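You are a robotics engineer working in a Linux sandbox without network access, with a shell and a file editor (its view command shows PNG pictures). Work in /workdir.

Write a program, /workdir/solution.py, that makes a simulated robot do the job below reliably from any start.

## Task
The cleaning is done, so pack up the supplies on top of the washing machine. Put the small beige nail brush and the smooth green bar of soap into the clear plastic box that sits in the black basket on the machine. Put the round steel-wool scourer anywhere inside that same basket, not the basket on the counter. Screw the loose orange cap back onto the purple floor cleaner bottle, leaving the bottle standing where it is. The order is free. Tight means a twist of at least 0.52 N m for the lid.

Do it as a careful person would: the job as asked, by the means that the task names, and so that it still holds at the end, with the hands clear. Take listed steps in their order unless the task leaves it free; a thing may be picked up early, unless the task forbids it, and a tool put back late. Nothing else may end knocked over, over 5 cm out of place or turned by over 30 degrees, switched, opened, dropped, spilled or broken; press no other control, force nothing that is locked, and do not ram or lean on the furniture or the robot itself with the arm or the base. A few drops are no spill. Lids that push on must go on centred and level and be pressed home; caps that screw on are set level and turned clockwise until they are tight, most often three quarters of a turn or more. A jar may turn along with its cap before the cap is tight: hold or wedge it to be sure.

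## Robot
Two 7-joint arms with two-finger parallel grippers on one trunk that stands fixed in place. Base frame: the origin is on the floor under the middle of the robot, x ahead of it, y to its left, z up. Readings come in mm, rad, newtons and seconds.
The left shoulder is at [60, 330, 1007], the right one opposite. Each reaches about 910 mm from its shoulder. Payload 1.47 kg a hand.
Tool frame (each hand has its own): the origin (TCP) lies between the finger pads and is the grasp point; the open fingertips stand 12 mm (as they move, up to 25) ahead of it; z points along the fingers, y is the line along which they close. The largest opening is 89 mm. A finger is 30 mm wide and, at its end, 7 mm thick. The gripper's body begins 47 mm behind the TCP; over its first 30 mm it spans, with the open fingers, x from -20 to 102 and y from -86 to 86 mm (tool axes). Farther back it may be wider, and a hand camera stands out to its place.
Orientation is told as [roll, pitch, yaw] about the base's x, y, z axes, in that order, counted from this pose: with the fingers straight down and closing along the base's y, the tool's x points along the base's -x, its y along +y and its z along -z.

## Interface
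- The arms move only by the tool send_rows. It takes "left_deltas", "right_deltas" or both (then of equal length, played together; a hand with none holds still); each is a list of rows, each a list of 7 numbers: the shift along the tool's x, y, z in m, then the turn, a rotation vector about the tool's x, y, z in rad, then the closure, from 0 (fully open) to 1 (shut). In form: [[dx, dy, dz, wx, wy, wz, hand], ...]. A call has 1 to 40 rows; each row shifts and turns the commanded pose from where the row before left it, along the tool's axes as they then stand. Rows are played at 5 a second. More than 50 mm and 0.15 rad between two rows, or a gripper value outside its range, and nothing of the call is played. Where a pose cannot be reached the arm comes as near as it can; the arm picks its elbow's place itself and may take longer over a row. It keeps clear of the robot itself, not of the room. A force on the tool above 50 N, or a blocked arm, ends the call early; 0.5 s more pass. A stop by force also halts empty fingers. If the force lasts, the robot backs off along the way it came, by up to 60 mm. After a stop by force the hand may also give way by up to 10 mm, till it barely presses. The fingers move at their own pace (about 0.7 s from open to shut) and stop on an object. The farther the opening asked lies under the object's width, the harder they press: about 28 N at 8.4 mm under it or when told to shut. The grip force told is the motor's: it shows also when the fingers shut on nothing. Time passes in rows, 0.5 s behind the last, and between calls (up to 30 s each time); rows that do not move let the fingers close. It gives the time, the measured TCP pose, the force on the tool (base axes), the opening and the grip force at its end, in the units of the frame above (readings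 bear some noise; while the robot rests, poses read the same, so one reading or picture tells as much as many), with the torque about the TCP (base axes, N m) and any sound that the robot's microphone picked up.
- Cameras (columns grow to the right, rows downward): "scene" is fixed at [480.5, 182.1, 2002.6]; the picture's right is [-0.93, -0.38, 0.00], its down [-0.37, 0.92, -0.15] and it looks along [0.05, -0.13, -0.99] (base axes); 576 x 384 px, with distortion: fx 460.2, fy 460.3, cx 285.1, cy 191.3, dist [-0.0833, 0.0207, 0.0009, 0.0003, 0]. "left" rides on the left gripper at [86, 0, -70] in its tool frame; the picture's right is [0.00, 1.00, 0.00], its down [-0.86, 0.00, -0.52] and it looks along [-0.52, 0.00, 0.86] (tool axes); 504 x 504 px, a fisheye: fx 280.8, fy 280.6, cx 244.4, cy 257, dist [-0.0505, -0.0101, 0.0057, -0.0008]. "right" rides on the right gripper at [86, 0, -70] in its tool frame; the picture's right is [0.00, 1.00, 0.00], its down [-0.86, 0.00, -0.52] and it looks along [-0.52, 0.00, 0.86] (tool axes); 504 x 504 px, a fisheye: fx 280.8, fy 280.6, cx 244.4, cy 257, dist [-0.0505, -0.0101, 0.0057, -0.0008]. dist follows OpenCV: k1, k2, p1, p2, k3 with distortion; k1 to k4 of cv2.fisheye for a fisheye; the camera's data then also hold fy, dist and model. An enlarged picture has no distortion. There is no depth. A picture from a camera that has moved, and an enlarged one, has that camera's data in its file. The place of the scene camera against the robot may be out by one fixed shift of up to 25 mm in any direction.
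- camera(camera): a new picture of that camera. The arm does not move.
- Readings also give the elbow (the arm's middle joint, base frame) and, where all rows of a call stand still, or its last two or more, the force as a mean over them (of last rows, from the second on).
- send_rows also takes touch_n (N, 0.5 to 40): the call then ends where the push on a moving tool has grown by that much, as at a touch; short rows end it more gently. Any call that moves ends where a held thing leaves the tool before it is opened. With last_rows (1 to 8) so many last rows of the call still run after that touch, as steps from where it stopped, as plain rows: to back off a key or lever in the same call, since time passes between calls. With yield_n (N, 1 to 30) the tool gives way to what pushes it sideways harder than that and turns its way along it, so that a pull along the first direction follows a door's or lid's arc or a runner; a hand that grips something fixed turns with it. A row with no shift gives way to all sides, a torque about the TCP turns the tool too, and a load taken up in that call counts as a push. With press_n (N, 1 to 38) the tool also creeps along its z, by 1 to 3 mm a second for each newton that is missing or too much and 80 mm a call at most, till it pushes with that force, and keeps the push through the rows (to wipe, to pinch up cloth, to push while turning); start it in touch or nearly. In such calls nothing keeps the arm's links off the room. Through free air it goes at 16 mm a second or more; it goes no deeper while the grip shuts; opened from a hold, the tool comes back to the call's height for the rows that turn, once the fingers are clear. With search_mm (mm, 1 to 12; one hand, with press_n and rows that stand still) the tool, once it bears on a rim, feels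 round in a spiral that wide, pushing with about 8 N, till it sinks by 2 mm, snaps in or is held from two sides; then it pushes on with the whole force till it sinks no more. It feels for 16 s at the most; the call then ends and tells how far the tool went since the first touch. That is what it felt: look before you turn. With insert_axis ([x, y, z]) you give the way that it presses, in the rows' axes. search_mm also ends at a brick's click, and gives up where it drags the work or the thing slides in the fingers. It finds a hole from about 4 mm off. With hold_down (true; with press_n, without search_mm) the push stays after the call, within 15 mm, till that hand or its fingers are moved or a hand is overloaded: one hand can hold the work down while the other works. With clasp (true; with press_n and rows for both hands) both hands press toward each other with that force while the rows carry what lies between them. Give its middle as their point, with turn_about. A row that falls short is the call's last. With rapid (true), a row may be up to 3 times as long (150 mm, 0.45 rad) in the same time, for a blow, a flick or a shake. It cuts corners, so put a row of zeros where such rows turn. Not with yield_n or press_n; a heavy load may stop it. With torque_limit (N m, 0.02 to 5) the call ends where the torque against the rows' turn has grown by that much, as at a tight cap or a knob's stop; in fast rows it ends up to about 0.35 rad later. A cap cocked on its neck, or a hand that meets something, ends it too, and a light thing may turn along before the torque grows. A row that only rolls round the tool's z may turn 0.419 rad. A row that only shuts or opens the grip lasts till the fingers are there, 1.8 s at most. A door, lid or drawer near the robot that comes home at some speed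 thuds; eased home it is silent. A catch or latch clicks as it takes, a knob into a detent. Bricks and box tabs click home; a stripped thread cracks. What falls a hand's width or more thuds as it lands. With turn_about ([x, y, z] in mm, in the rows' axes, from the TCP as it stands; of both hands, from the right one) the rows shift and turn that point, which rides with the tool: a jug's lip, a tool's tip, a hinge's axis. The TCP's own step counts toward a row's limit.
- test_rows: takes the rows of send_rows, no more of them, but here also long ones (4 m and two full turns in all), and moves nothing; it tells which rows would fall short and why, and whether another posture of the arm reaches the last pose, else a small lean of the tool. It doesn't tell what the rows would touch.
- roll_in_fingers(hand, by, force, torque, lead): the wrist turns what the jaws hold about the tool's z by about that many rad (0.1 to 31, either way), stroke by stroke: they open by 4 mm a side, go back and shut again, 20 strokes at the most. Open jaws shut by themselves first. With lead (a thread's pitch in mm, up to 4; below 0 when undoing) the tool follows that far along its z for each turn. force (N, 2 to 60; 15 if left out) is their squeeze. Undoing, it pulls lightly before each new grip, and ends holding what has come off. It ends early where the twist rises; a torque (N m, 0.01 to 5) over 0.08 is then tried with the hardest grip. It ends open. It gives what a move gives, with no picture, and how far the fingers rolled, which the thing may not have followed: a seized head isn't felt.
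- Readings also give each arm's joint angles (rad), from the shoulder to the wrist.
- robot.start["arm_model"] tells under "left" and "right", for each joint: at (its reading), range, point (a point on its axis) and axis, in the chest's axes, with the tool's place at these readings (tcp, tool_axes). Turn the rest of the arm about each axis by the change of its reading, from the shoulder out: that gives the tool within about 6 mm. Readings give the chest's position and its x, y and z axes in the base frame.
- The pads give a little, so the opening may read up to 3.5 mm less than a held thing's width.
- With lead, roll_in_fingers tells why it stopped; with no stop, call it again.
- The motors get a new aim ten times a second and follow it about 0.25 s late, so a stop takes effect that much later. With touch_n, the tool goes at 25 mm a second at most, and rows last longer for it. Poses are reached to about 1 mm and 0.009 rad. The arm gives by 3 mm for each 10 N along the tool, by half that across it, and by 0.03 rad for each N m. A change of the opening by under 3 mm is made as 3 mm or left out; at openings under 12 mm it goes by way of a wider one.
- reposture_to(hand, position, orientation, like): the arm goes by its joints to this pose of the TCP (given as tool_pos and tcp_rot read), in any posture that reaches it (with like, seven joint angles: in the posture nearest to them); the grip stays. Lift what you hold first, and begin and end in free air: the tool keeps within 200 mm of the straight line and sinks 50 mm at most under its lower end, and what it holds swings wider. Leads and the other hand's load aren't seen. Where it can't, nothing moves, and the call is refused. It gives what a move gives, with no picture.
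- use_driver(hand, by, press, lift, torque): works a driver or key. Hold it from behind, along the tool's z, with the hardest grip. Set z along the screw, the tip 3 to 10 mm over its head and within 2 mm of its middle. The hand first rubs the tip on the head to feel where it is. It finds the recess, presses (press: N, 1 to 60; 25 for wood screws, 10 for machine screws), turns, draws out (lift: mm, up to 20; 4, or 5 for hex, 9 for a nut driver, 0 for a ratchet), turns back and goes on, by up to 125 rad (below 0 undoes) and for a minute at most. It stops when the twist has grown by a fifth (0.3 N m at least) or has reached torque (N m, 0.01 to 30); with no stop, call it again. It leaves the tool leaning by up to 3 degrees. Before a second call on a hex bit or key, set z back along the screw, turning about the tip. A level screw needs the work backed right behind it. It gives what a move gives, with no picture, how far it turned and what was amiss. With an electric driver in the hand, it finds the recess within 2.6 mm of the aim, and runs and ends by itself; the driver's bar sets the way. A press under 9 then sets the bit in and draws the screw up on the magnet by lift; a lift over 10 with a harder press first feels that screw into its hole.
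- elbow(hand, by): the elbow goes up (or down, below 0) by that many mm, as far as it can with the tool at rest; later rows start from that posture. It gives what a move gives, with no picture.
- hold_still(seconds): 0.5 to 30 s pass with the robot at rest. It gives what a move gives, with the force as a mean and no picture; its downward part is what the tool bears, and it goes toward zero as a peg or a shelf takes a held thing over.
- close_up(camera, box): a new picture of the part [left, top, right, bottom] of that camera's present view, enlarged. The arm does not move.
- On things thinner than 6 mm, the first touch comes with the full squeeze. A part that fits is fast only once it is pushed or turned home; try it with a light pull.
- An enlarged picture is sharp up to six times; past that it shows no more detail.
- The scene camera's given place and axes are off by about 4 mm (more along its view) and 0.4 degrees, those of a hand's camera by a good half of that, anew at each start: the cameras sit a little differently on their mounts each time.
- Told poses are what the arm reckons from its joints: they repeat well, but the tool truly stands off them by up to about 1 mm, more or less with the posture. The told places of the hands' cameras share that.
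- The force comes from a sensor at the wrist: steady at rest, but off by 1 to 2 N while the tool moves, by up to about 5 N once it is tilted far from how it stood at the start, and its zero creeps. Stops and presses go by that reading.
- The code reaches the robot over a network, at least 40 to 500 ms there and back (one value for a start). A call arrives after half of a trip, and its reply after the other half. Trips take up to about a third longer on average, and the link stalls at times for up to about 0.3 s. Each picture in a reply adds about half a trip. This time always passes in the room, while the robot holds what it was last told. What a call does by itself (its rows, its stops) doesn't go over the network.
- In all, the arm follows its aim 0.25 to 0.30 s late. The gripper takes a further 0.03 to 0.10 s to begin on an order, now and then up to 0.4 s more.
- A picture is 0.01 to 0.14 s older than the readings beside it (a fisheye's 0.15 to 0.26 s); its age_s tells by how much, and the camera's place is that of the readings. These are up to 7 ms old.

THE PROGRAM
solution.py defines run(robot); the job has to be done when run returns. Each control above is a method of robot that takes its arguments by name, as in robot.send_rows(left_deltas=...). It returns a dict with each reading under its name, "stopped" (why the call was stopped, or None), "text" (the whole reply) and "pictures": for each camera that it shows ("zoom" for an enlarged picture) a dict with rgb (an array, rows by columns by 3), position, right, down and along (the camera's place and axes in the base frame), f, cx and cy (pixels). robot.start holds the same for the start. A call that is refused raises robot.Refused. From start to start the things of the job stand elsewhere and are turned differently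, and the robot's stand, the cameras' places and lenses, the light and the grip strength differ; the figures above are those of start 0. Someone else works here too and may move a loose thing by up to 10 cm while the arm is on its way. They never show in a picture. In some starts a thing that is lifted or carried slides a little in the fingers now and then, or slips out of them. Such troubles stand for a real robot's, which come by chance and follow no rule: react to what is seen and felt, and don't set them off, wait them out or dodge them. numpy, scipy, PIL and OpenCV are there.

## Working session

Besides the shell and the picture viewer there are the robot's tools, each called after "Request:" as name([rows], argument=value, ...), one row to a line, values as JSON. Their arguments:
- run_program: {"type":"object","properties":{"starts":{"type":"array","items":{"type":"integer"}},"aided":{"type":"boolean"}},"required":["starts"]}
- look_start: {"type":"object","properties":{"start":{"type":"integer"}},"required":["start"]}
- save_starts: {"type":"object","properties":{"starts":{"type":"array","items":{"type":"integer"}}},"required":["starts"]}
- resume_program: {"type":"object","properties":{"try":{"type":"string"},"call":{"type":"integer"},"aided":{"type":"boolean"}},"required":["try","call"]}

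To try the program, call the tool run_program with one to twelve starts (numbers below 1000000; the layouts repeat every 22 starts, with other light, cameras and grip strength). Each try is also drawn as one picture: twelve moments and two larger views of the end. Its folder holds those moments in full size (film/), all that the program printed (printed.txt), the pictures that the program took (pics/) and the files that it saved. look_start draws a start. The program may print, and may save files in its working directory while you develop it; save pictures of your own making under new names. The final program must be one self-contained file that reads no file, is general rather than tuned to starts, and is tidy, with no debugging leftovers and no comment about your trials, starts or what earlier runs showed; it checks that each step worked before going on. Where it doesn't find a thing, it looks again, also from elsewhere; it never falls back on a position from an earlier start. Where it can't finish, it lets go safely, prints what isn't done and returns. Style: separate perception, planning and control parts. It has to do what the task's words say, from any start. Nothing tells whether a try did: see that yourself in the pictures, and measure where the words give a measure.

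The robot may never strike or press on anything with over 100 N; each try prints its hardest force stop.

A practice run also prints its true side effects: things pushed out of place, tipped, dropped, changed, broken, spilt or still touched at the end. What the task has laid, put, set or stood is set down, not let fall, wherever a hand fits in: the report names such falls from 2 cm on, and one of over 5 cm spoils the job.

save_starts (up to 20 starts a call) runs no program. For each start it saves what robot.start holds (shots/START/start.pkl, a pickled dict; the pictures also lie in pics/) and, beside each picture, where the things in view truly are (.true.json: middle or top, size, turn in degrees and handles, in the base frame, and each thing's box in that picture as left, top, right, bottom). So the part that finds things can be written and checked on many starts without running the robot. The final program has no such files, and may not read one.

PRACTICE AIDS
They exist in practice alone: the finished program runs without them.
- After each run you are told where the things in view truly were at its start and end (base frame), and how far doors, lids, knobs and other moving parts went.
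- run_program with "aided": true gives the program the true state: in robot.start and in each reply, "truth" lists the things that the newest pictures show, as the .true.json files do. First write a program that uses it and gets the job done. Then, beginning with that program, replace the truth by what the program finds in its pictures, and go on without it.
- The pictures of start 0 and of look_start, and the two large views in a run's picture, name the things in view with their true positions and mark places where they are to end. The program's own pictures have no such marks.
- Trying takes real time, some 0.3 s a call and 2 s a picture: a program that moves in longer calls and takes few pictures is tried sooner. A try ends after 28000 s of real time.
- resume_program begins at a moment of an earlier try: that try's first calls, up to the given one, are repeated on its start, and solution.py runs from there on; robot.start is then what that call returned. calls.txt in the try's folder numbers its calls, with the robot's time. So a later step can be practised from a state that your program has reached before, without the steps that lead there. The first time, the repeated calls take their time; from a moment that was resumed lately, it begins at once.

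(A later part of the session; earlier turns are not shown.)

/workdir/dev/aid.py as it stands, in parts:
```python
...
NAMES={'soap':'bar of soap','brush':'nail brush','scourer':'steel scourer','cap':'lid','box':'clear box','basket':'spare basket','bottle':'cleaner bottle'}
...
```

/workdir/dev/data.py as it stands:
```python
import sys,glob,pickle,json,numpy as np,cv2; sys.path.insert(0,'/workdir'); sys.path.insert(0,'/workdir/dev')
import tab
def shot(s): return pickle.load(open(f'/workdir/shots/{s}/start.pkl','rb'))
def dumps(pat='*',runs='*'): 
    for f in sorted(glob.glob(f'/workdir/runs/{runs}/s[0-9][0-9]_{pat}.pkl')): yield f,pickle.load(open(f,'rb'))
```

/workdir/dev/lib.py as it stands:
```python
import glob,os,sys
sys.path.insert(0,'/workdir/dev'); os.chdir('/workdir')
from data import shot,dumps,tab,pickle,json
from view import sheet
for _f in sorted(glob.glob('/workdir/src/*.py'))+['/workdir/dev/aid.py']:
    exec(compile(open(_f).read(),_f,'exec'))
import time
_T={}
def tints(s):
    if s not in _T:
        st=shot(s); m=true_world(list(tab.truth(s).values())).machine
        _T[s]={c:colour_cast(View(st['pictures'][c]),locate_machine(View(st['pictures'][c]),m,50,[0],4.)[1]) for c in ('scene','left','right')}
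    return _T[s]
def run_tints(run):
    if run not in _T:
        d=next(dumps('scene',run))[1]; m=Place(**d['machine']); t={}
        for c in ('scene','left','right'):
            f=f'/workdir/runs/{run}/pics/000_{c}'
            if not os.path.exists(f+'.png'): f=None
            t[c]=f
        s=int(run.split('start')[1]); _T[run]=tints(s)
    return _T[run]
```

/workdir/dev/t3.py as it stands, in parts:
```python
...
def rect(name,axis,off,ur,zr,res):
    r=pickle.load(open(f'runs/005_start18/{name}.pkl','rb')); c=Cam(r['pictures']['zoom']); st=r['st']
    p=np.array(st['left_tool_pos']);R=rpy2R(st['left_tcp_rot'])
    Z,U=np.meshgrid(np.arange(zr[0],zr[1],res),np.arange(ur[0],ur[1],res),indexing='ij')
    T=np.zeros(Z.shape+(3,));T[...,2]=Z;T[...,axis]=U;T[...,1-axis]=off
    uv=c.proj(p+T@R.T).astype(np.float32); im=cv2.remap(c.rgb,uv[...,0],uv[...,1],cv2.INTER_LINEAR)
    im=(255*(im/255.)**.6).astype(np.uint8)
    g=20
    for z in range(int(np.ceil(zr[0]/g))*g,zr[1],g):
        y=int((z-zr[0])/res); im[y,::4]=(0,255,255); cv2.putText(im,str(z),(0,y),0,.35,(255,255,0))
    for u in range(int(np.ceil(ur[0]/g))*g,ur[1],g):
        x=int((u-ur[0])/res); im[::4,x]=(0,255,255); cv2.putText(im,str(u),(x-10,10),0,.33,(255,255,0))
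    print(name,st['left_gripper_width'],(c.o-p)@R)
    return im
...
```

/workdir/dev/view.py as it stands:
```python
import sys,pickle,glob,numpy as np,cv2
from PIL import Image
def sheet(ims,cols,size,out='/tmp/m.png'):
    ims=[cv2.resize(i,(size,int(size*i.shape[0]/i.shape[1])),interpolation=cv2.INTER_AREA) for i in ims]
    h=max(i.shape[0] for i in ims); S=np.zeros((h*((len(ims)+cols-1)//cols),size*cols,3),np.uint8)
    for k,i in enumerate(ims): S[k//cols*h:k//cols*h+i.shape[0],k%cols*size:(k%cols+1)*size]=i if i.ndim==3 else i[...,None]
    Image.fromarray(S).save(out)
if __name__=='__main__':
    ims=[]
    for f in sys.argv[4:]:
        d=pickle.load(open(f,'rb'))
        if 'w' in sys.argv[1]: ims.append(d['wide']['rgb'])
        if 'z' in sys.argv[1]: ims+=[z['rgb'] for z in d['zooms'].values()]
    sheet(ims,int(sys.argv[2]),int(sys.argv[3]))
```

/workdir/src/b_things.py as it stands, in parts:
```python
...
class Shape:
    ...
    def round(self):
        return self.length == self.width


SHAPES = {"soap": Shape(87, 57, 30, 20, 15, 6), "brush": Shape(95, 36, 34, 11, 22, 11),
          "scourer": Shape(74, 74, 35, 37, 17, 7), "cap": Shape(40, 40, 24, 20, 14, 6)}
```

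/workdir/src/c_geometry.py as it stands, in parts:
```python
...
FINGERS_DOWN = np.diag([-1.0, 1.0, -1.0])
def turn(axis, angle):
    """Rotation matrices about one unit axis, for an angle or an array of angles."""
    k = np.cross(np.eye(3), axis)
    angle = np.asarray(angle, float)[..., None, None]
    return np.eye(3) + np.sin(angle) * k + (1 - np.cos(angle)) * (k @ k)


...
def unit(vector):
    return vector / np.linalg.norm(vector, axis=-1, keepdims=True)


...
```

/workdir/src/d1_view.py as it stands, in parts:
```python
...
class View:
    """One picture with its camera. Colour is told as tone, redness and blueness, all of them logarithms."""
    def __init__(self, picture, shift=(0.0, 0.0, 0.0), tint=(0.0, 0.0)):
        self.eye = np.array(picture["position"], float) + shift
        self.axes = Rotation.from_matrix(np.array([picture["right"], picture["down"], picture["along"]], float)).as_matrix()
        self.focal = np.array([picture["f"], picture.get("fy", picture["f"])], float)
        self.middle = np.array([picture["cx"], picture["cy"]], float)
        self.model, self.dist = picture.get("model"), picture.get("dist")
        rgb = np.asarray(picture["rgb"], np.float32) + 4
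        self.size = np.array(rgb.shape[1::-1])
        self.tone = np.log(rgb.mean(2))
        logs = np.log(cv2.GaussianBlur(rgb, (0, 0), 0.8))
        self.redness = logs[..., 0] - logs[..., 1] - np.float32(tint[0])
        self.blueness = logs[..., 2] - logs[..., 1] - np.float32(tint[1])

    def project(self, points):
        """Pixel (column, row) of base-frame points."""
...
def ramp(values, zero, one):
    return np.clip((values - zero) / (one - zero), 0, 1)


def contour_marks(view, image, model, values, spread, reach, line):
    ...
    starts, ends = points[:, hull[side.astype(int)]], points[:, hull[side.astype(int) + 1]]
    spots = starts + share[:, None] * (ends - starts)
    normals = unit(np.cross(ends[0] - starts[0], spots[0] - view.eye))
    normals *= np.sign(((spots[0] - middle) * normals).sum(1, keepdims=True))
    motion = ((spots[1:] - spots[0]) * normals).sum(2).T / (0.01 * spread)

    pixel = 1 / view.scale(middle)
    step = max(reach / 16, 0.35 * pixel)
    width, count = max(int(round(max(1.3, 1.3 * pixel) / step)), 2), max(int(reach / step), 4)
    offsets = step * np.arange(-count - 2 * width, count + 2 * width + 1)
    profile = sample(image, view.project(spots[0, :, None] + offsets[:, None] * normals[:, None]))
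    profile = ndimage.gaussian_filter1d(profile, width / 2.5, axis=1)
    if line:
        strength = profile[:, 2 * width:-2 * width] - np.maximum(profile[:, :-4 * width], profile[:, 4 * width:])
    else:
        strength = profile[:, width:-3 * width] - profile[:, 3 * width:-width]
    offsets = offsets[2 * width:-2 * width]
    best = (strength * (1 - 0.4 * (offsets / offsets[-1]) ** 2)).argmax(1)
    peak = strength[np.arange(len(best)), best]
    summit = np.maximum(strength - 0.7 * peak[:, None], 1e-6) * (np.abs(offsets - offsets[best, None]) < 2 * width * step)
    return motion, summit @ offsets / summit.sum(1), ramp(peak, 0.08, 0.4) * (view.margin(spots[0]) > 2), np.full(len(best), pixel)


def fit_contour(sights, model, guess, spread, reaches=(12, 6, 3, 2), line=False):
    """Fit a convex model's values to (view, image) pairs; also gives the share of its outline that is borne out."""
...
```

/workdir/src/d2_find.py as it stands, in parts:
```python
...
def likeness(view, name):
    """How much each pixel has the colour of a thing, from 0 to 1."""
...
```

View /tmp/m.png

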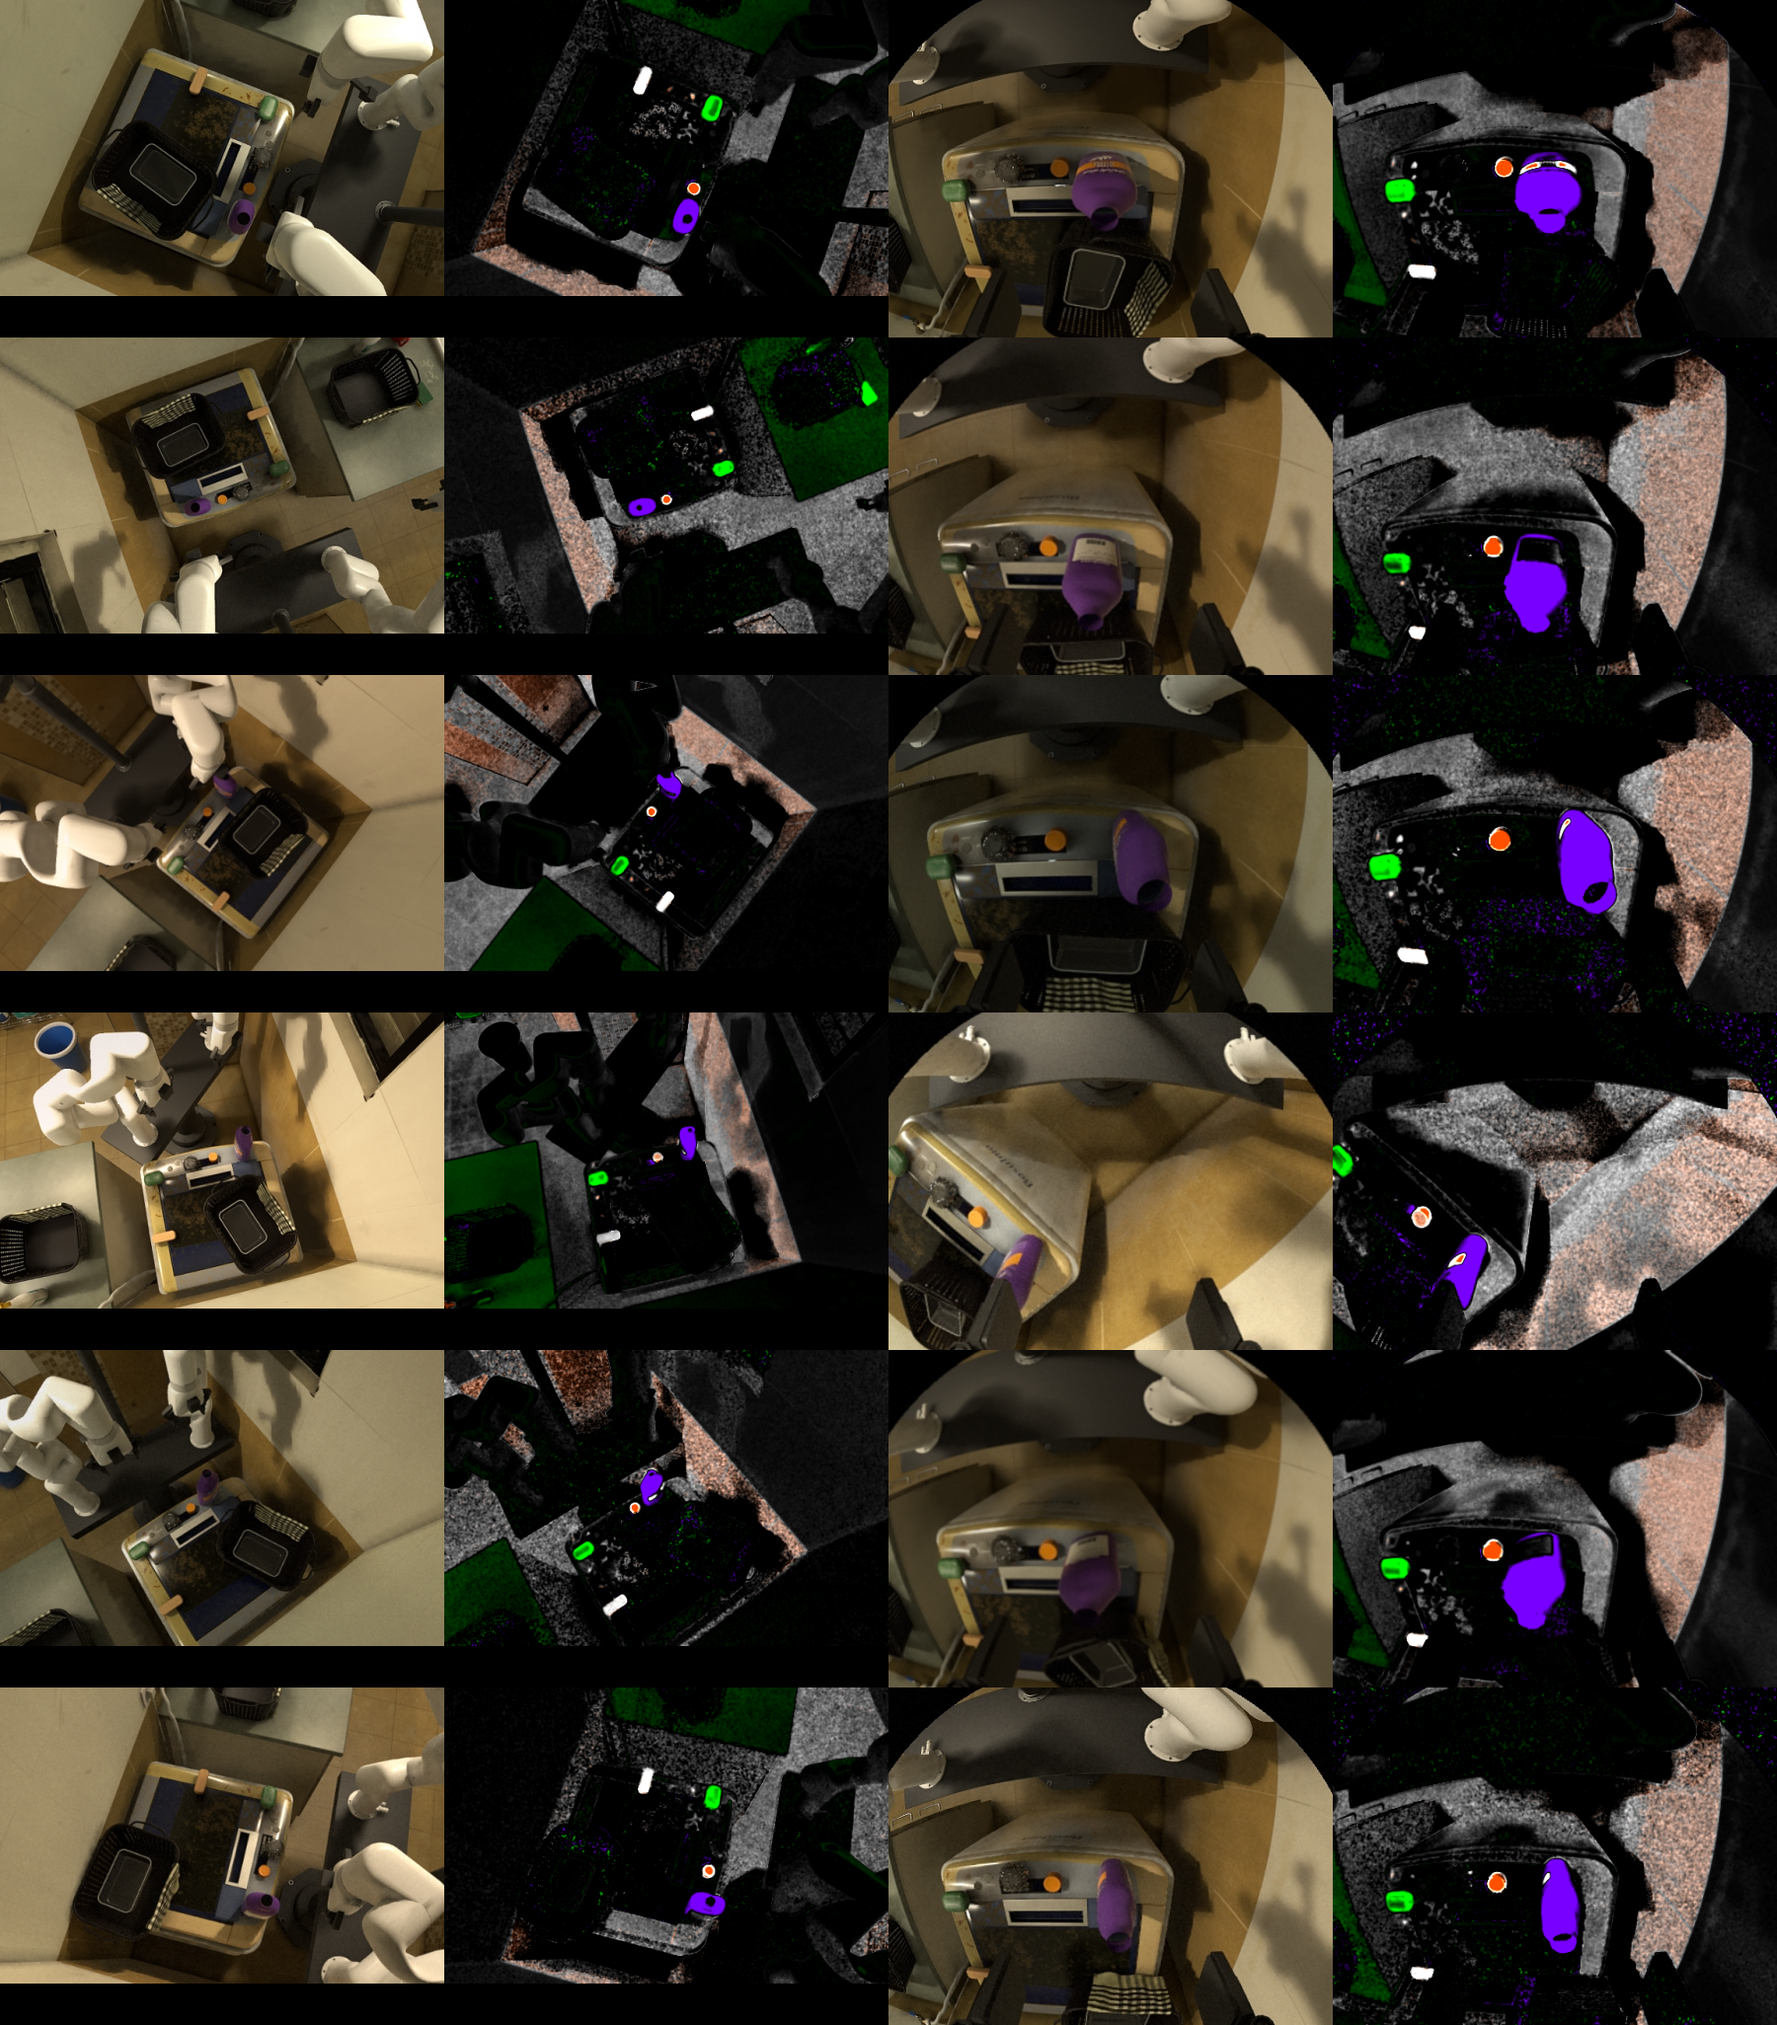

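```bash
cd /workdir && cat > dev/d3.py <<'E'
from lib import *
def solid(L,W,C,prof):
    out=[]
    for z,i in prof:
        ang=np.concatenate([np.linspace(k,k+1,10) for k in range(4)])*np.pi/2; sg=np.repeat([(1,1),(-1,1),(-1,-1),(1,-1)],10,0)
        p=sg*(L/2-C,W/2-C)+max(C-i,.5)*np.c_[np.cos(ang),np.sin(ang)]
        out.append(np.c_[p,np.full(len(p),z)])
    return np.vstack(out)
PROF={'cap':[(0,0),(22.5,0),(24,1.5)],'soap':[(0,10),(2,5),(7,1.5),(15,0),(23,1.5),(28,5),(30,10)],'brush':[(18,1),(20,0),(31,0),(34,3)]}
ims=[]
for name in ('cap','soap','brush'):
  for f,d in list(dumps('rise_'+name,'01*'))+list(dumps('held_'+name,'011*'))[:2]:
    run=f.split('/')[-2]; v=View(d['zooms'][name],tint=run_tints(run)[d['hand']]); T=[t for t in d['truth'] if t['name']==NAMES[name]][0]; sh=SHAPES[name]
    c=np.array(T['centre']); yaw=np.radians(T['yaw'])
    def model(p): return (solid(p[6],p[7] if name!='cap' else p[6],p[8] if name!='cap' else p[6]/2,PROF[name])-(0,0,sh.height/2))@(turn(Z,p[3])@turn(Y,p[4])@turn(X,p[5])).T+p[:3]
    g=[*c,yaw,0,0,sh.length,sh.width,sh.corner]; im=likeness(v,name)
    p,q=fit_contour([(v,im)],model,g,[10,10,10,.2,.1,.03,.01,1 if name!='cap' else .01,3])
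    print(run,f.split('/')[-1][:-4],d['hand'],'q %.2f'%q,'d',p[:3]-c,'ang',np.degrees(p[3:6]-g[3:6]),'size',p[6:],T['tilt'])
    I=d['zooms'][name]['rgb'].copy(); I=np.uint8(np.clip(I*1.4,0,255)); h=cv2.convexHull(np.int32(v.project(model(p))*16)); cv2.polylines(I,[h],True,(0,255,255),1,cv2.LINE_AA,4); ims.append(I)
sheet(ims,6,330)
E
python3 dev/d3.py
```

```text
011_start45 s02_rise_cap left q 0.80 d [-2.68  4.4  -4.39] ang [-1.54  0.11  0.09] size [40. 40. 20.] 0
011_start52 s02_rise_cap left q 0.81 d [ 1.31  3.68 -3.14] ang [ 0.22 -0.27  0.09] size [40. 40. 20.] 0
011_start61 s02_rise_cap left q 0.82 d [-0.03  2.93 -2.17] ang [-1.82 -1.24  0.03] size [40. 40. 20.] 0
011_start45 s03_held_cap left q 0.47 d [-2.49  6.67 -5.44] ang [ 0.28 -1.43 -0.06] size [40. 40. 20.] 0
011_start52 s03_held_cap left q 0.53 d [ 0.84  5.36 -4.41] ang [ 0.71 -0.96 -0.02] size [40. 40. 20.] 0
010_start0 s02_rise_soap left q 0.74 d [-0.17  0.71  1.96] ang [-1.6  -4.27 -0.22] size [87.   56.53 22.36] 5
010_start19 s02_rise_soap left q 0.76 d [ 1.8   2.76 -2.69] ang [-0.37 -3.28 -0.11] size [87.   56.64 22.42] 5
011_start45 s11_rise_soap left q 0.76 d [-2.77  2.   -1.59] ang [-1.17 -3.05 -0.08] size [87.   56.63 22.3 ] 5
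011_start52 s11_rise_soap left q 0.71 d [0.81 1.4  1.46] ang [-0.73 -3.52 -0.23] size [87.   56.63 22.47] 5
011_start61 s11_rise_soap left q 0.75 d [-0.99  0.23  0.76] ang [-0.55 -3.55 -0.08] size [87.   56.63 22.26] 5
011_start45 s12_held_soap left q 0.54 d [-1.7   1.61 -4.38] ang [-3.35 -3.34  0.11] size [87.   56.48 22.5 ] 5
011_start52 s12_held_soap left q 0.55 d [ 1.91  2.25 -2.96] ang [-2.61 -1.91 -0.16] size [87.   56.62 21.9 ] 4
010_start0 s08_rise_brush left q 0.98 d [-1.58  1.17  0.8 ] ang [-0.26 -0.45 -0.04] size [95.   35.93 11.97] 0
010_start19 s08_rise_brush right q 0.94 d [-1.98 -3.4  -1.24] ang [-0.39  1.11  0.07] size [95.   35.82 11.86] 0
010_start19 s14_rise_brush left q 0.90 d [-0.75  2.1  -0.4 ] ang [-0.07 -3.4  -0.05] size [95.   35.75 11.88] 6
011_start45 s17_rise_brush left q 0.93 d [-2.45  0.85 -1.99] ang [-0.2   0.34  0.01] size [95.   36.08 11.91] 0
011_start52 s17_rise_brush right q 0.87 d [ 1.29 -3.23 -1.11] ang [-0.27  1.73 -0.06] size [95.   35.83 12.22] 0
011_start52 s23_rise_brush left q 0.93 d [-2.12  2.12  0.36] ang [-0.13 -0.38 -0.03] size [95.   35.9  12.12] 0
011_start61 s17_rise_brush right q 0.92 d [1.41 1.96 2.5 ] ang [-0.21  1.72  0.04] size [95.   35.92 11.82] 0
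011_start61 s23_rise_brush left q 0.86 d [ 0.45 -1.93  2.25] ang [ 0.62 -2.8   0.13] size [95.   35.82 11.68] 4
011_start45 s18_held_brush left q 0.68 d [-2.13  1.07 -2.77] ang [-1.09  3.19 -0.13] size [95.   36.05 11.43] 6
011_start52 s18_held_brush right q 0.58 d [ 1.48 -2.83 -2.63] ang [ 0.3   0.13 -0.35] size [95.   35.9  11.89] 5
```

View /tmp/m.png

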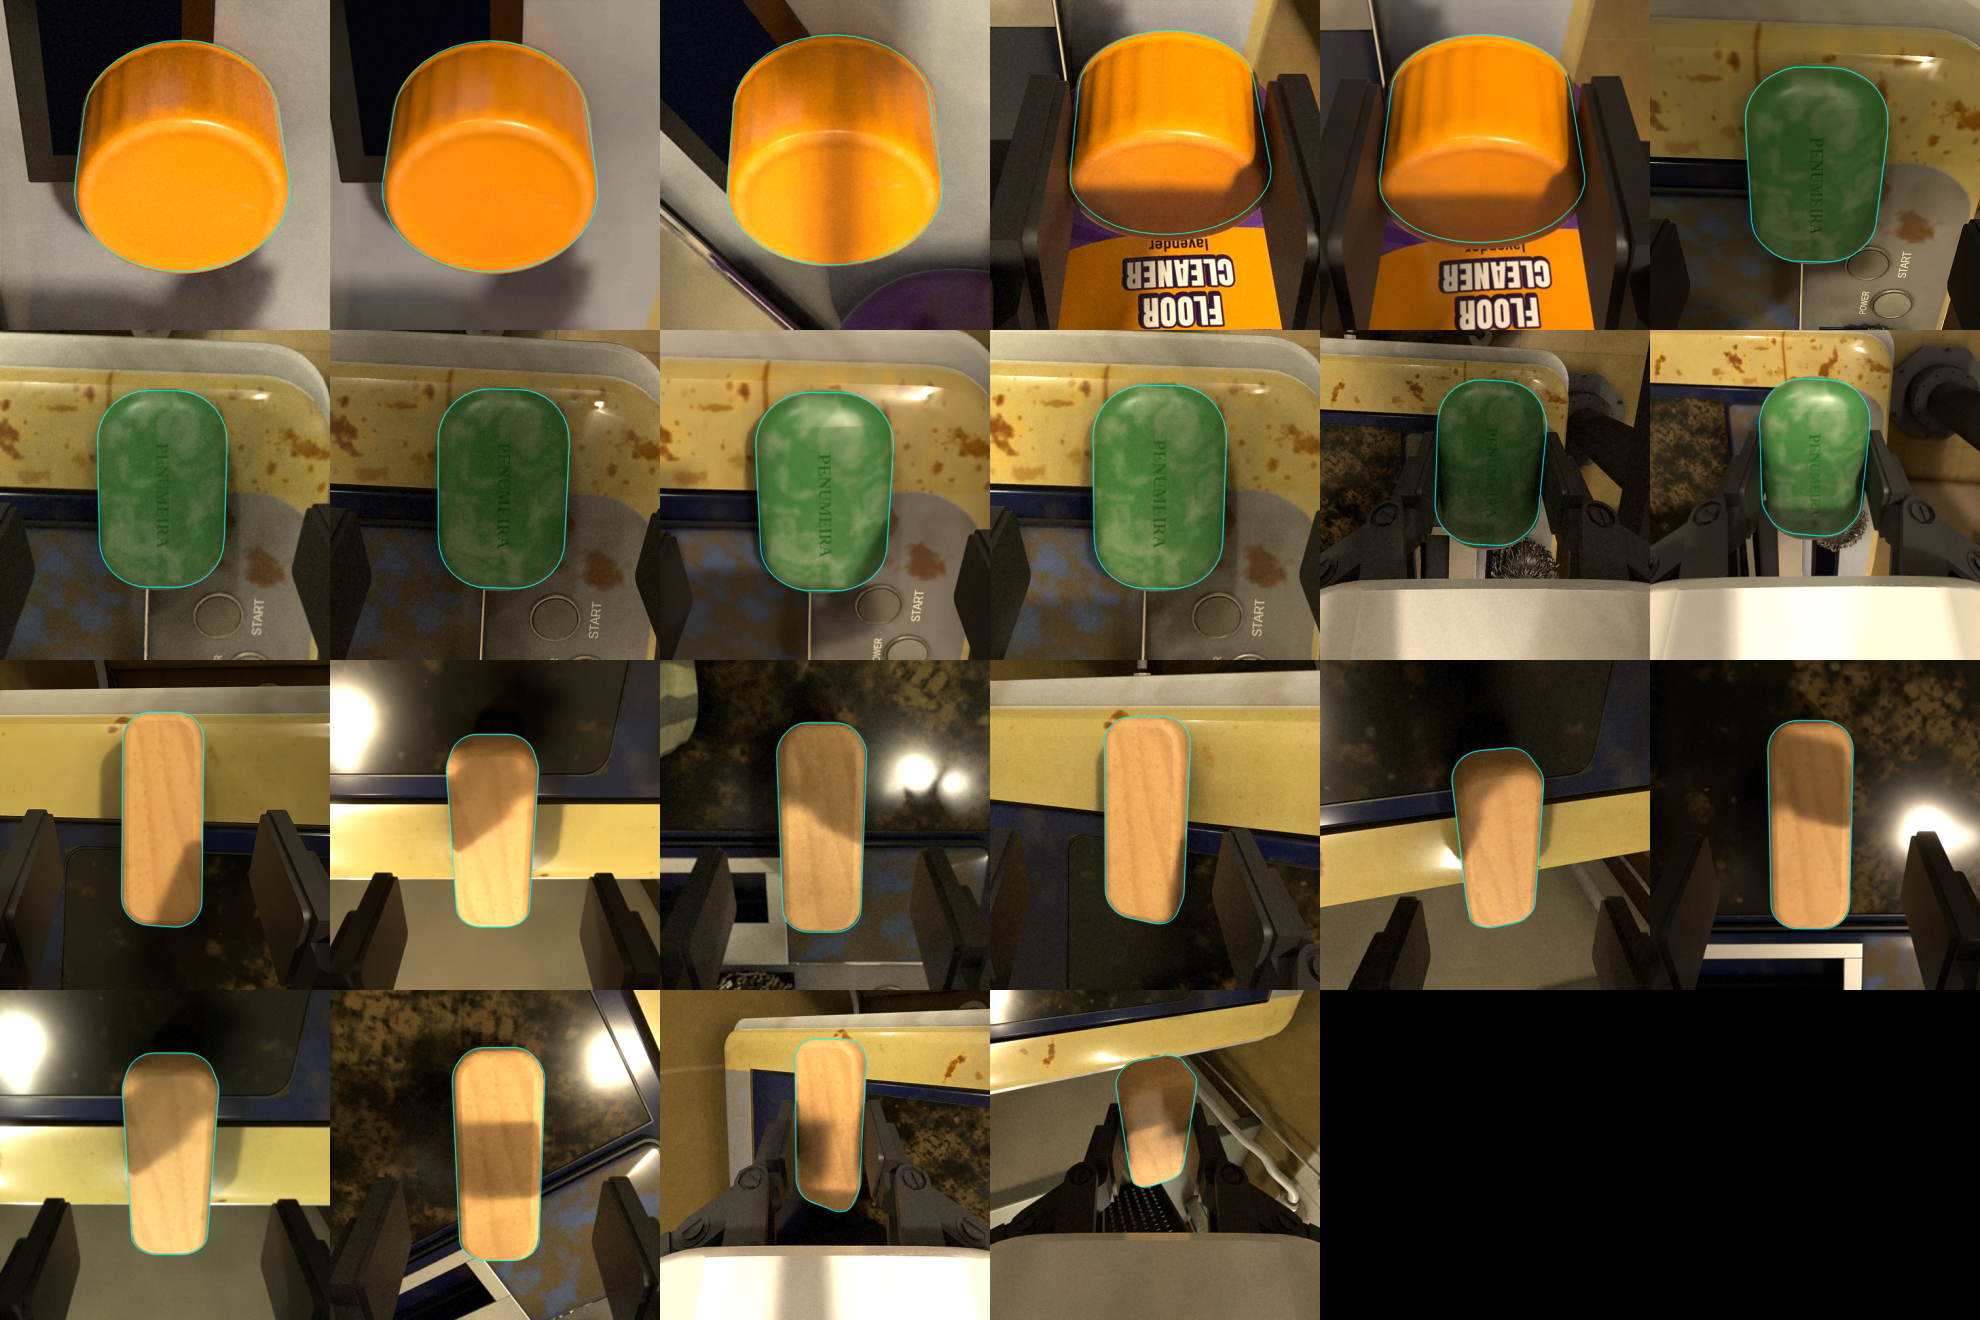

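```bash
cd /workdir && cat > dev/d3.py <<'E'
from lib import *
def solid(L,W,C,prof):
    out=[]
    for z,i in prof:
        ang=np.concatenate([np.linspace(k,k+1,14) for k in range(4)])*np.pi/2; sg=np.repeat([(1,1),(-1,1),(-1,-1),(1,-1)],14,0)
        p=sg*(L/2-C,W/2-C)+max(C-i,.5)*np.c_[np.cos(ang),np.sin(ang)]
        out.append(np.c_[p,np.full(len(p),z)])
    return np.vstack(out)
import sys
D=float(sys.argv[1])
PROF={'cap':[(0,0),(22,0),(23.4,.6),(24,2)],'soap':[(0,10),(2,5),(7,1.5),(15,0),(23,1.5),(28,5),(30,10)],'brush':[(18,1),(20,0),(31,0),(34,3)]}
SZ={'cap':(D,D,D/2),'soap':(87,56.6,22.5),'brush':(95,36,12)}
for run in ('011_start45','011_start52','011_start61'):
  print(run)
  for f,d in dumps('*',run):
    tag=f.split('/')[-1][4:-4]
    for name in PROF:
      if name not in d['zooms']: continue
      T=[t for t in d['truth'] if t['name']==NAMES[name]]
      if not T or d['hand']!='left': continue
      T=T[0]; v=View(d['zooms'][name],tint=run_tints(run)[d['hand']]); sh=SHAPES[name]
      c=np.array(T['centre']); yaw=np.radians(T['yaw']); S=solid(*SZ[name],PROF[name])-(0,0,sh.height/2)
      def model(p): return S@(turn(Z,p[3])@turn(Y,p[4])@turn(X,p[5])).T+p[:3]
      g=[*c,yaw,0,0]; im=likeness(v,name)
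      p,q=fit_contour([(v,im)],model,g,[10,10,10,.2,.1 if name!='cap' else .03,.03])
      R=Rotation.from_euler('xyz',d['st']['left_tcp_rot']).as_matrix()@FINGERS_DOWN
      print('  ',tag.ljust(14),name.ljust(6),'q %.2f'%q,'tool d',R.T@(p[:3]-c),'dist %.0f'%np.linalg.norm(c-v.eye),'ray',R.T@unit(c-v.eye),np.degrees(p[4:]))
E
python3 dev/d3.py 39
```

```text
011_start45
   entry_cap      cap    q 0.87 tool d [-2.14  2.67  4.13] dist 205 ray [-0.33 -0.    0.94] [-0.12 -0.04]
   rise_cap       cap    q 0.88 tool d [-2.16  2.6   2.73] dist 159 ray [-0.48  0.    0.88] [ 0.05 -0.03]
   held_cap       cap    q 0.46 tool d [-4.16  2.3   4.98] dist 124 ray [-0.69 -0.    0.72] [-0.04 -0.01]
   hover_bottle   cap    q 0.64 tool d [-2.27  2.58  1.36] dist 124 ray [-0.69 -0.    0.73] [0.11 0.13]
   seated         cap    q 0.64 tool d [-3.01  2.04  3.09] dist 124 ray [-0.69 -0.    0.72] [ 0.02 -0.17]
   centred        cap    q 0.82 tool d [-2.63  2.07  1.73] dist 112 ray [-0.69 -0.    0.73] [ 0.01 -0.07]
   capped         cap    q 0.87 tool d [-1.99  2.69  2.2 ] dist 161 ray [-0.48 -0.02  0.88] [-0.08 -0.06]
   entry_soap     soap   q 0.77 tool d [-2.46  2.54  0.81] dist 220 ray [-0.55 -0.    0.83] [-2.38 -0.06]
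   rise_soap      soap   q 0.76 tool d [-2.48  2.67  0.61] dist 167 ray [-0.61 -0.    0.79] [-2.94 -0.06]
   held_soap      soap   q 0.53 tool d [-3.32  1.93  3.71] dist 120 ray [-0.71 -0.    0.7 ] [-3.19  0.01]
   entry_brush    brush  q 0.90 tool d [-1.84  2.75  0.31] dist 232 ray [-0.51  0.11  0.85] [ 1.11 -0.06]
   rise_brush     brush  q 0.94 tool d [-0.96  2.97  0.34] dist 177 ray [-0.6   0.08  0.8 ] [0.71 0.02]
   held_brush     brush  q 0.69 tool d [-1.55  3.1   0.81] dist 130 ray [-0.67  0.01  0.74] [ 3.14 -0.14]
011_start52
   entry_cap      cap    q 0.86 tool d [-1.15 -2.88  1.97] dist 205 ray [-0.32 -0.    0.95] [-0.36 -0.06]
   rise_cap       cap    q 0.88 tool d [-1.65 -1.29  1.34] dist 159 ray [-0.48 -0.    0.88] [-0.1  -0.04]
   held_cap       cap    q 0.56 tool d [-3.25 -0.92  3.96] dist 124 ray [-0.69 -0.    0.72] [-0.05  0.06]
   hover_bottle   cap    q 0.54 tool d [-1.74 -2.07  0.47] dist 123 ray [-0.69  0.01  0.72] [-0.01  0.3 ]
   seated         cap    q 0.53 tool d [-2.78 -1.84  1.72] dist 123 ray [-0.69 -0.    0.72] [0.01 0.21]
   centred        cap    q 0.77 tool d [-2.79 -2.14  1.12] dist 114 ray [-0.7   0.01  0.72] [-0.12 -0.  ]
   capped         cap    q 0.91 tool d [-1.71 -1.68  0.73] dist 163 ray [-0.5  -0.01  0.87] [ 0.08 -0.01]
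   entry_soap     soap   q 0.76 tool d [-1.55 -1.54 -0.52] dist 211 ray [-0.44 -0.04  0.9 ] [-2.53 -0.04]
   rise_soap      soap   q 0.70 tool d [-1.14 -0.85 -1.68] dist 162 ray [-0.57 -0.    0.82] [-3.42 -0.22]
   held_soap      soap   q 0.55 tool d [-2.6  -1.73  2.18] dist 119 ray [-0.71 -0.    0.7 ] [-1.97 -0.17]
   entry_brush    brush  q 0.96 tool d [-1.73 -2.46 -1.22] dist 228 ray [-0.54  0.01  0.84] [0.07 0.01]
   rise_brush     brush  q 0.93 tool d [-2.08 -2.13 -0.75] dist 173 ray [-0.6  0.   0.8] [-0.63 -0.03]
   held_brush     brush  q 0.61 tool d [-1.09 -2.36 -1.37] dist 127 ray [-0.68  0.01  0.73] [ 0.13 -0.08]
011_start61
   entry_cap      cap    q 0.85 tool d [-0.46  0.89  2.03] dist 197 ray [-0.25 -0.    0.97] [-0.16 -0.16]
   rise_cap       cap    q 0.85 tool d [-0.36  1.44  0.39] dist 155 ray [-0.44 -0.    0.9 ] [-0.21 -0.13]
   held_cap       cap    q 0.55 tool d [-0.46  0.88  0.6 ] dist 124 ray [-0.69  0.01  0.73] [-0.01  0.02]
   hover_bottle   cap    q 0.56 tool d [ 0.47  2.67 -1.53] dist 125 ray [-0.68 -0.    0.73] [-0.08  0.33]
   seated         cap    q 0.58 tool d [-0.25  2.25 -0.87] dist 125 ray [-0.68  0.    0.73] [-0.08  0.32]
   centred        cap    q 0.82 tool d [ 0.61  2.34 -0.47] dist 116 ray [-0.7   0.05  0.71] [-0.17  0.08]
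   capped         cap    q 0.86 tool d [ 0.99  2.07 -0.43] dist 166 ray [-0.51  0.01  0.86] [ 0.09 -0.18]
   entry_soap     soap   q 0.76 tool d [-0.36  1.26 -0.35] dist 218 ray [-0.55  0.01  0.83] [-2.47 -0.03]
   rise_soap      soap   q 0.76 tool d [ 0.13  0.98 -0.99] dist 165 ray [-0.61 -0.    0.79] [-3.45 -0.07]
   held_soap      soap   q 0.59 tool d [-1.28  1.15  0.64] dist 120 ray [-0.7   0.01  0.71] [-2.91 -0.  ]
   entry_brush    brush  q 0.86 tool d [ 1.9   1.5  -2.68] dist 218 ray [-0.48  0.    0.88] [-2.45  0.02]
   rise_brush     brush  q 0.86 tool d [ 1.59  1.43 -1.64] dist 166 ray [-0.57  0.    0.82] [-3.39  0.12]
   held_brush     brush  q 0.60 tool d [ 0.86  1.68 -1.55] dist 122 ray [-0.7   0.01  0.71] [-3.66  0.11]
```

```bash
cd /workdir && cat > dev/d4.py <<'E'
from lib import *
ims=[]
for f,d in list(dumps('held_cap','011*'))+list(dumps('hover_bottle','011*'))+list(dumps('held_soap','011*'))[:2]:
    run=f.split('/')[-2]; name='soap' if 'soap' in f else 'cap'
    v=View(d['zooms'][name],tint=run_tints(run)[d['hand']])
    g=lambda x,a,b: np.uint8(255*ramp(x,a,b))
    ims+=[d['zooms'][name]['rgb'],g(likeness(v,name),0,1),g(v.redness,-.6,.8),g(-v.blueness,-.3,2.)]
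sheet(ims,8,240)
E
python3 dev/d4.py
```

```text
(no output)
```

View /tmp/m.png

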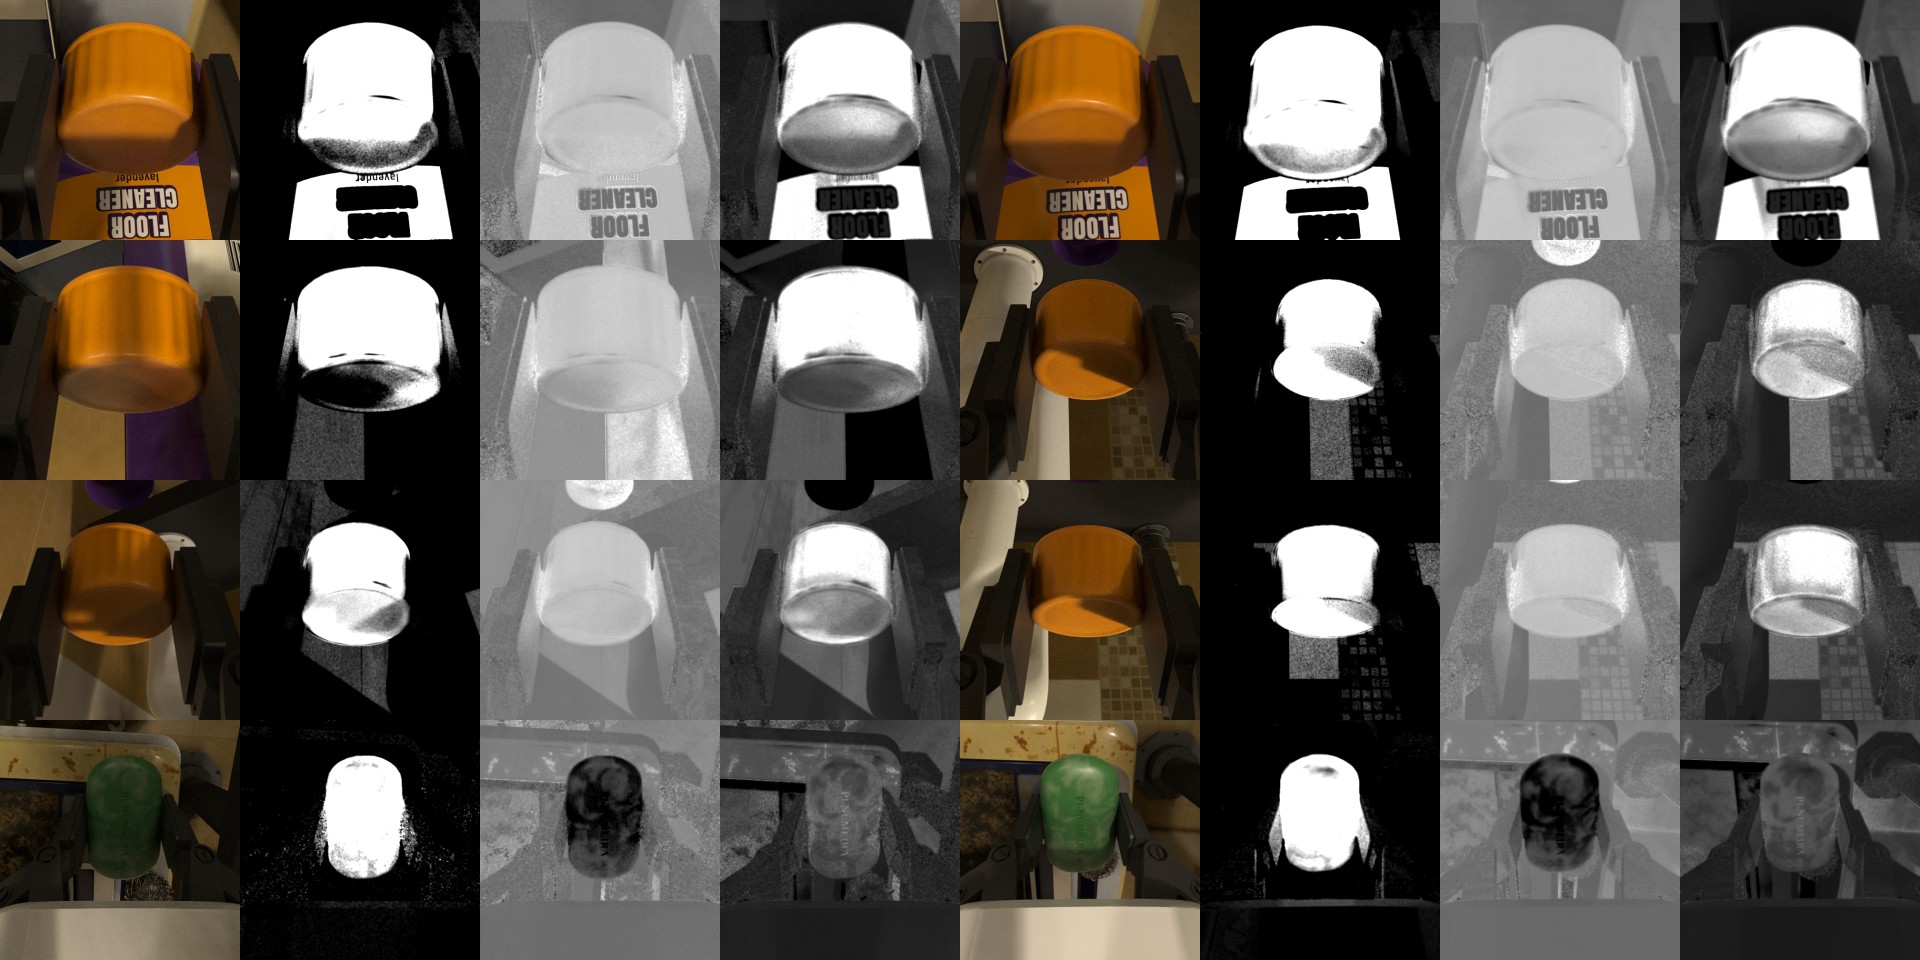

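```bash
cd /workdir && python3 - <<'E'
p='src/d1_view.py'; s=open(p).read()
s=s.replace('''        self.blueness = logs[..., 2] - logs[..., 1] - np.float32(tint[1])
''','''        self.blueness = logs[..., 2] - logs[..., 1] - np.float32(tint[1])
        self.colour = np.dstack([0.5 * self.tone, 2 * self.redness, 0.6 * self.blueness])
''')
s=s.replace('''    width, count = max(int(round(max(1.3, 1.3 * pixel) / step)), 2), max(int(reach / step), 4)''','''    width, count = max(round(max(0.2 * reach, 1.3 * pixel) / step), 2), max(int(reach / step), 4)''')
s=s.replace('''        strength = profile[:, width:-3 * width] - profile[:, 3 * width:-width]
''','''        strength = profile[:, width:-3 * width] - profile[:, 3 * width:-width]
        strength = np.linalg.norm(strength, axis=2) if strength.ndim == 3 else strength
''')
open(p,'w').write(s)
p='dev/d3.py'; s=open(p).read()
s=s.replace("""      p,q=fit_contour([(v,im)],model,g,[10,10,10,.2,.1 if name!='cap' else .03,.03])
""","""      sp=[10,10,10,.2,.1 if name!='cap' else .03,.03]; p,q=fit_contour([(v,im)],model,g,sp,(12,6,3)); p0=p
      p,q2=fit_contour([(v,v.colour)],model,p,sp,(2,1.3,1))
""").replace("'q %.2f'%q","'q %.2f %.2f'%(q,q2)")
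open(p,'w').write(s)
E
python3 dev/d3.py 39
```

```text
011_start45
   entry_cap      cap    q 0.93 0.77 tool d [-0.94  2.56  0.72] dist 205 ray [-0.33 -0.    0.94] [-0.28 -0.17]
   rise_cap       cap    q 0.90 0.72 tool d [-1.52  2.53  1.43] dist 159 ray [-0.48  0.    0.88] [ 0.05 -0.07]
   held_cap       cap    q 0.67 0.58 tool d [-2.25  2.17  1.77] dist 124 ray [-0.69 -0.    0.72] [-0.02  0.45]
   hover_bottle   cap    q 0.68 0.72 tool d [-1.66  2.29  0.83] dist 124 ray [-0.69 -0.    0.73] [0.19 0.13]
   seated         cap    q 0.67 0.72 tool d [-2.36  2.13  2.36] dist 124 ray [-0.69 -0.    0.72] [ 0.06 -0.2 ]
   centred        cap    q 0.90 0.79 tool d [-2.28  2.06  1.27] dist 112 ray [-0.69 -0.    0.73] [ 0.03 -0.01]
   capped         cap    q 0.95 0.82 tool d [-1.77  2.67  1.48] dist 161 ray [-0.48 -0.02  0.88] [-0.12  0.07]
   entry_soap     soap   q 0.85 0.62 tool d [-2.8   2.6   1.36] dist 220 ray [-0.55 -0.    0.83] [-4.15 -0.09]
   rise_soap      soap   q 0.85 0.60 tool d [-2.75  2.71  0.94] dist 167 ray [-0.61 -0.    0.79] [-4.59 -0.1 ]
   held_soap      soap   q 0.62 0.46 tool d [-3.35  2.14  3.49] dist 120 ray [-0.71 -0.    0.7 ] [-6.17 -0.19]
   entry_brush    brush  q 0.95 0.57 tool d [-1.69  2.76  0.27] dist 232 ray [-0.51  0.11  0.85] [ 1.33 -0.09]
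   rise_brush     brush  q 0.96 0.65 tool d [-0.81  3.06  0.19] dist 177 ray [-0.6   0.08  0.8 ] [0.79 0.02]
   held_brush     brush  q 0.76 0.44 tool d [-0.87  3.31 -0.08] dist 130 ray [-0.67  0.01  0.74] [ 3.77 -0.2 ]
011_start52
   entry_cap      cap    q 0.91 0.76 tool d [ 0.24 -2.91 -1.93] dist 205 ray [-0.32 -0.    0.95] [-0.56 -0.18]
   rise_cap       cap    q 0.91 0.72 tool d [-1.03 -1.25  0.07] dist 159 ray [-0.48 -0.    0.88] [-0.18 -0.09]
   held_cap       cap    q 0.71 0.57 tool d [-1.29 -0.76  0.61] dist 124 ray [-0.69 -0.    0.72] [0.01 0.44]
   hover_bottle   cap    q 0.60 0.64 tool d [-1.6  -2.03  0.65] dist 123 ray [-0.69  0.01  0.72] [0.08 0.39]
   seated         cap    q 0.61 0.57 tool d [-2.02 -1.37  1.06] dist 123 ray [-0.69 -0.    0.72] [-0.08  0.34]
   centred        cap    q 0.86 0.67 tool d [-2.07 -1.85  0.03] dist 114 ray [-0.7   0.01  0.72] [-0.19  0.01]
   capped         cap    q 0.95 0.70 tool d [-1.49 -1.58  0.13] dist 163 ray [-0.5  -0.01  0.87] [ 0.13 -0.08]
   entry_soap     soap   q 0.85 0.60 tool d [-1.86 -1.57  0.4 ] dist 211 ray [-0.44 -0.04  0.9 ] [-4.12 -0.12]
   rise_soap      soap   q 0.81 0.55 tool d [-1.71 -0.82 -0.76] dist 162 ray [-0.57 -0.    0.82] [-5.48 -0.42]
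   held_soap      soap   q 0.64 0.51 tool d [-2.97 -1.48  2.44] dist 119 ray [-0.71 -0.    0.7 ] [-4.14 -0.3 ]
   entry_brush    brush  q 0.99 0.94 tool d [-1.39 -2.67 -1.77] dist 228 ray [-0.54  0.01  0.84] [ 0.14 -0.02]
   rise_brush     brush  q 0.98 0.84 tool d [-1.83 -2.33 -1.07] dist 173 ray [-0.6  0.   0.8] [-0.56 -0.02]
   held_brush     brush  q 0.68 0.68 tool d [-1.38 -2.66 -0.86] dist 127 ray [-0.68  0.01  0.73] [-0.39 -0.03]
011_start61
   entry_cap      cap    q 0.89 0.68 tool d [ 0.29  0.96 -1.17] dist 197 ray [-0.25 -0.    0.97] [ 0.01 -0.23]
   rise_cap       cap    q 0.91 0.75 tool d [ 0.2   1.58 -0.93] dist 155 ray [-0.44 -0.    0.9 ] [-0.1  -0.11]
   held_cap       cap    q 0.67 0.61 tool d [ 0.56  1.31 -0.58] dist 124 ray [-0.69  0.01  0.73] [ 0.25 -0.03]
   hover_bottle   cap    q 0.61 0.72 tool d [ 0.83  2.51 -1.56] dist 125 ray [-0.68 -0.    0.73] [-0.16  0.43]
   seated         cap    q 0.62 0.71 tool d [-0.09  2.2  -0.68] dist 125 ray [-0.68  0.    0.73] [0.05 0.55]
   centred        cap    q 0.89 0.75 tool d [ 1.11  2.31 -1.11] dist 116 ray [-0.7   0.05  0.71] [-0.16  0.22]
   capped         cap    q 0.95 0.78 tool d [ 0.98  1.9  -0.64] dist 166 ray [-0.51  0.01  0.86] [ 0.02 -0.12]
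   entry_soap     soap   q 0.85 0.58 tool d [-0.58  1.35 -0.02] dist 218 ray [-0.55  0.01  0.83] [-4.09 -0.05]
   rise_soap      soap   q 0.85 0.59 tool d [-0.06  1.04 -0.65] dist 165 ray [-0.61 -0.    0.79] [-5.14 -0.09]
   held_soap      soap   q 0.71 0.52 tool d [-1.62  0.97  1.27] dist 120 ray [-0.7   0.01  0.71] [-5.7   0.01]
   entry_brush    brush  q 0.93 0.92 tool d [ 1.72  1.33 -1.93] dist 218 ray [-0.48  0.    0.88] [-3.08  0.13]
   rise_brush     brush  q 0.91 0.85 tool d [ 1.41  1.24 -1.19] dist 166 ray [-0.57  0.    0.82] [-4.02  0.24]
   held_brush     brush  q 0.67 0.69 tool d [ 0.34  1.46 -0.86] dist 122 ray [-0.7   0.01  0.71] [-4.58  0.2 ]
```

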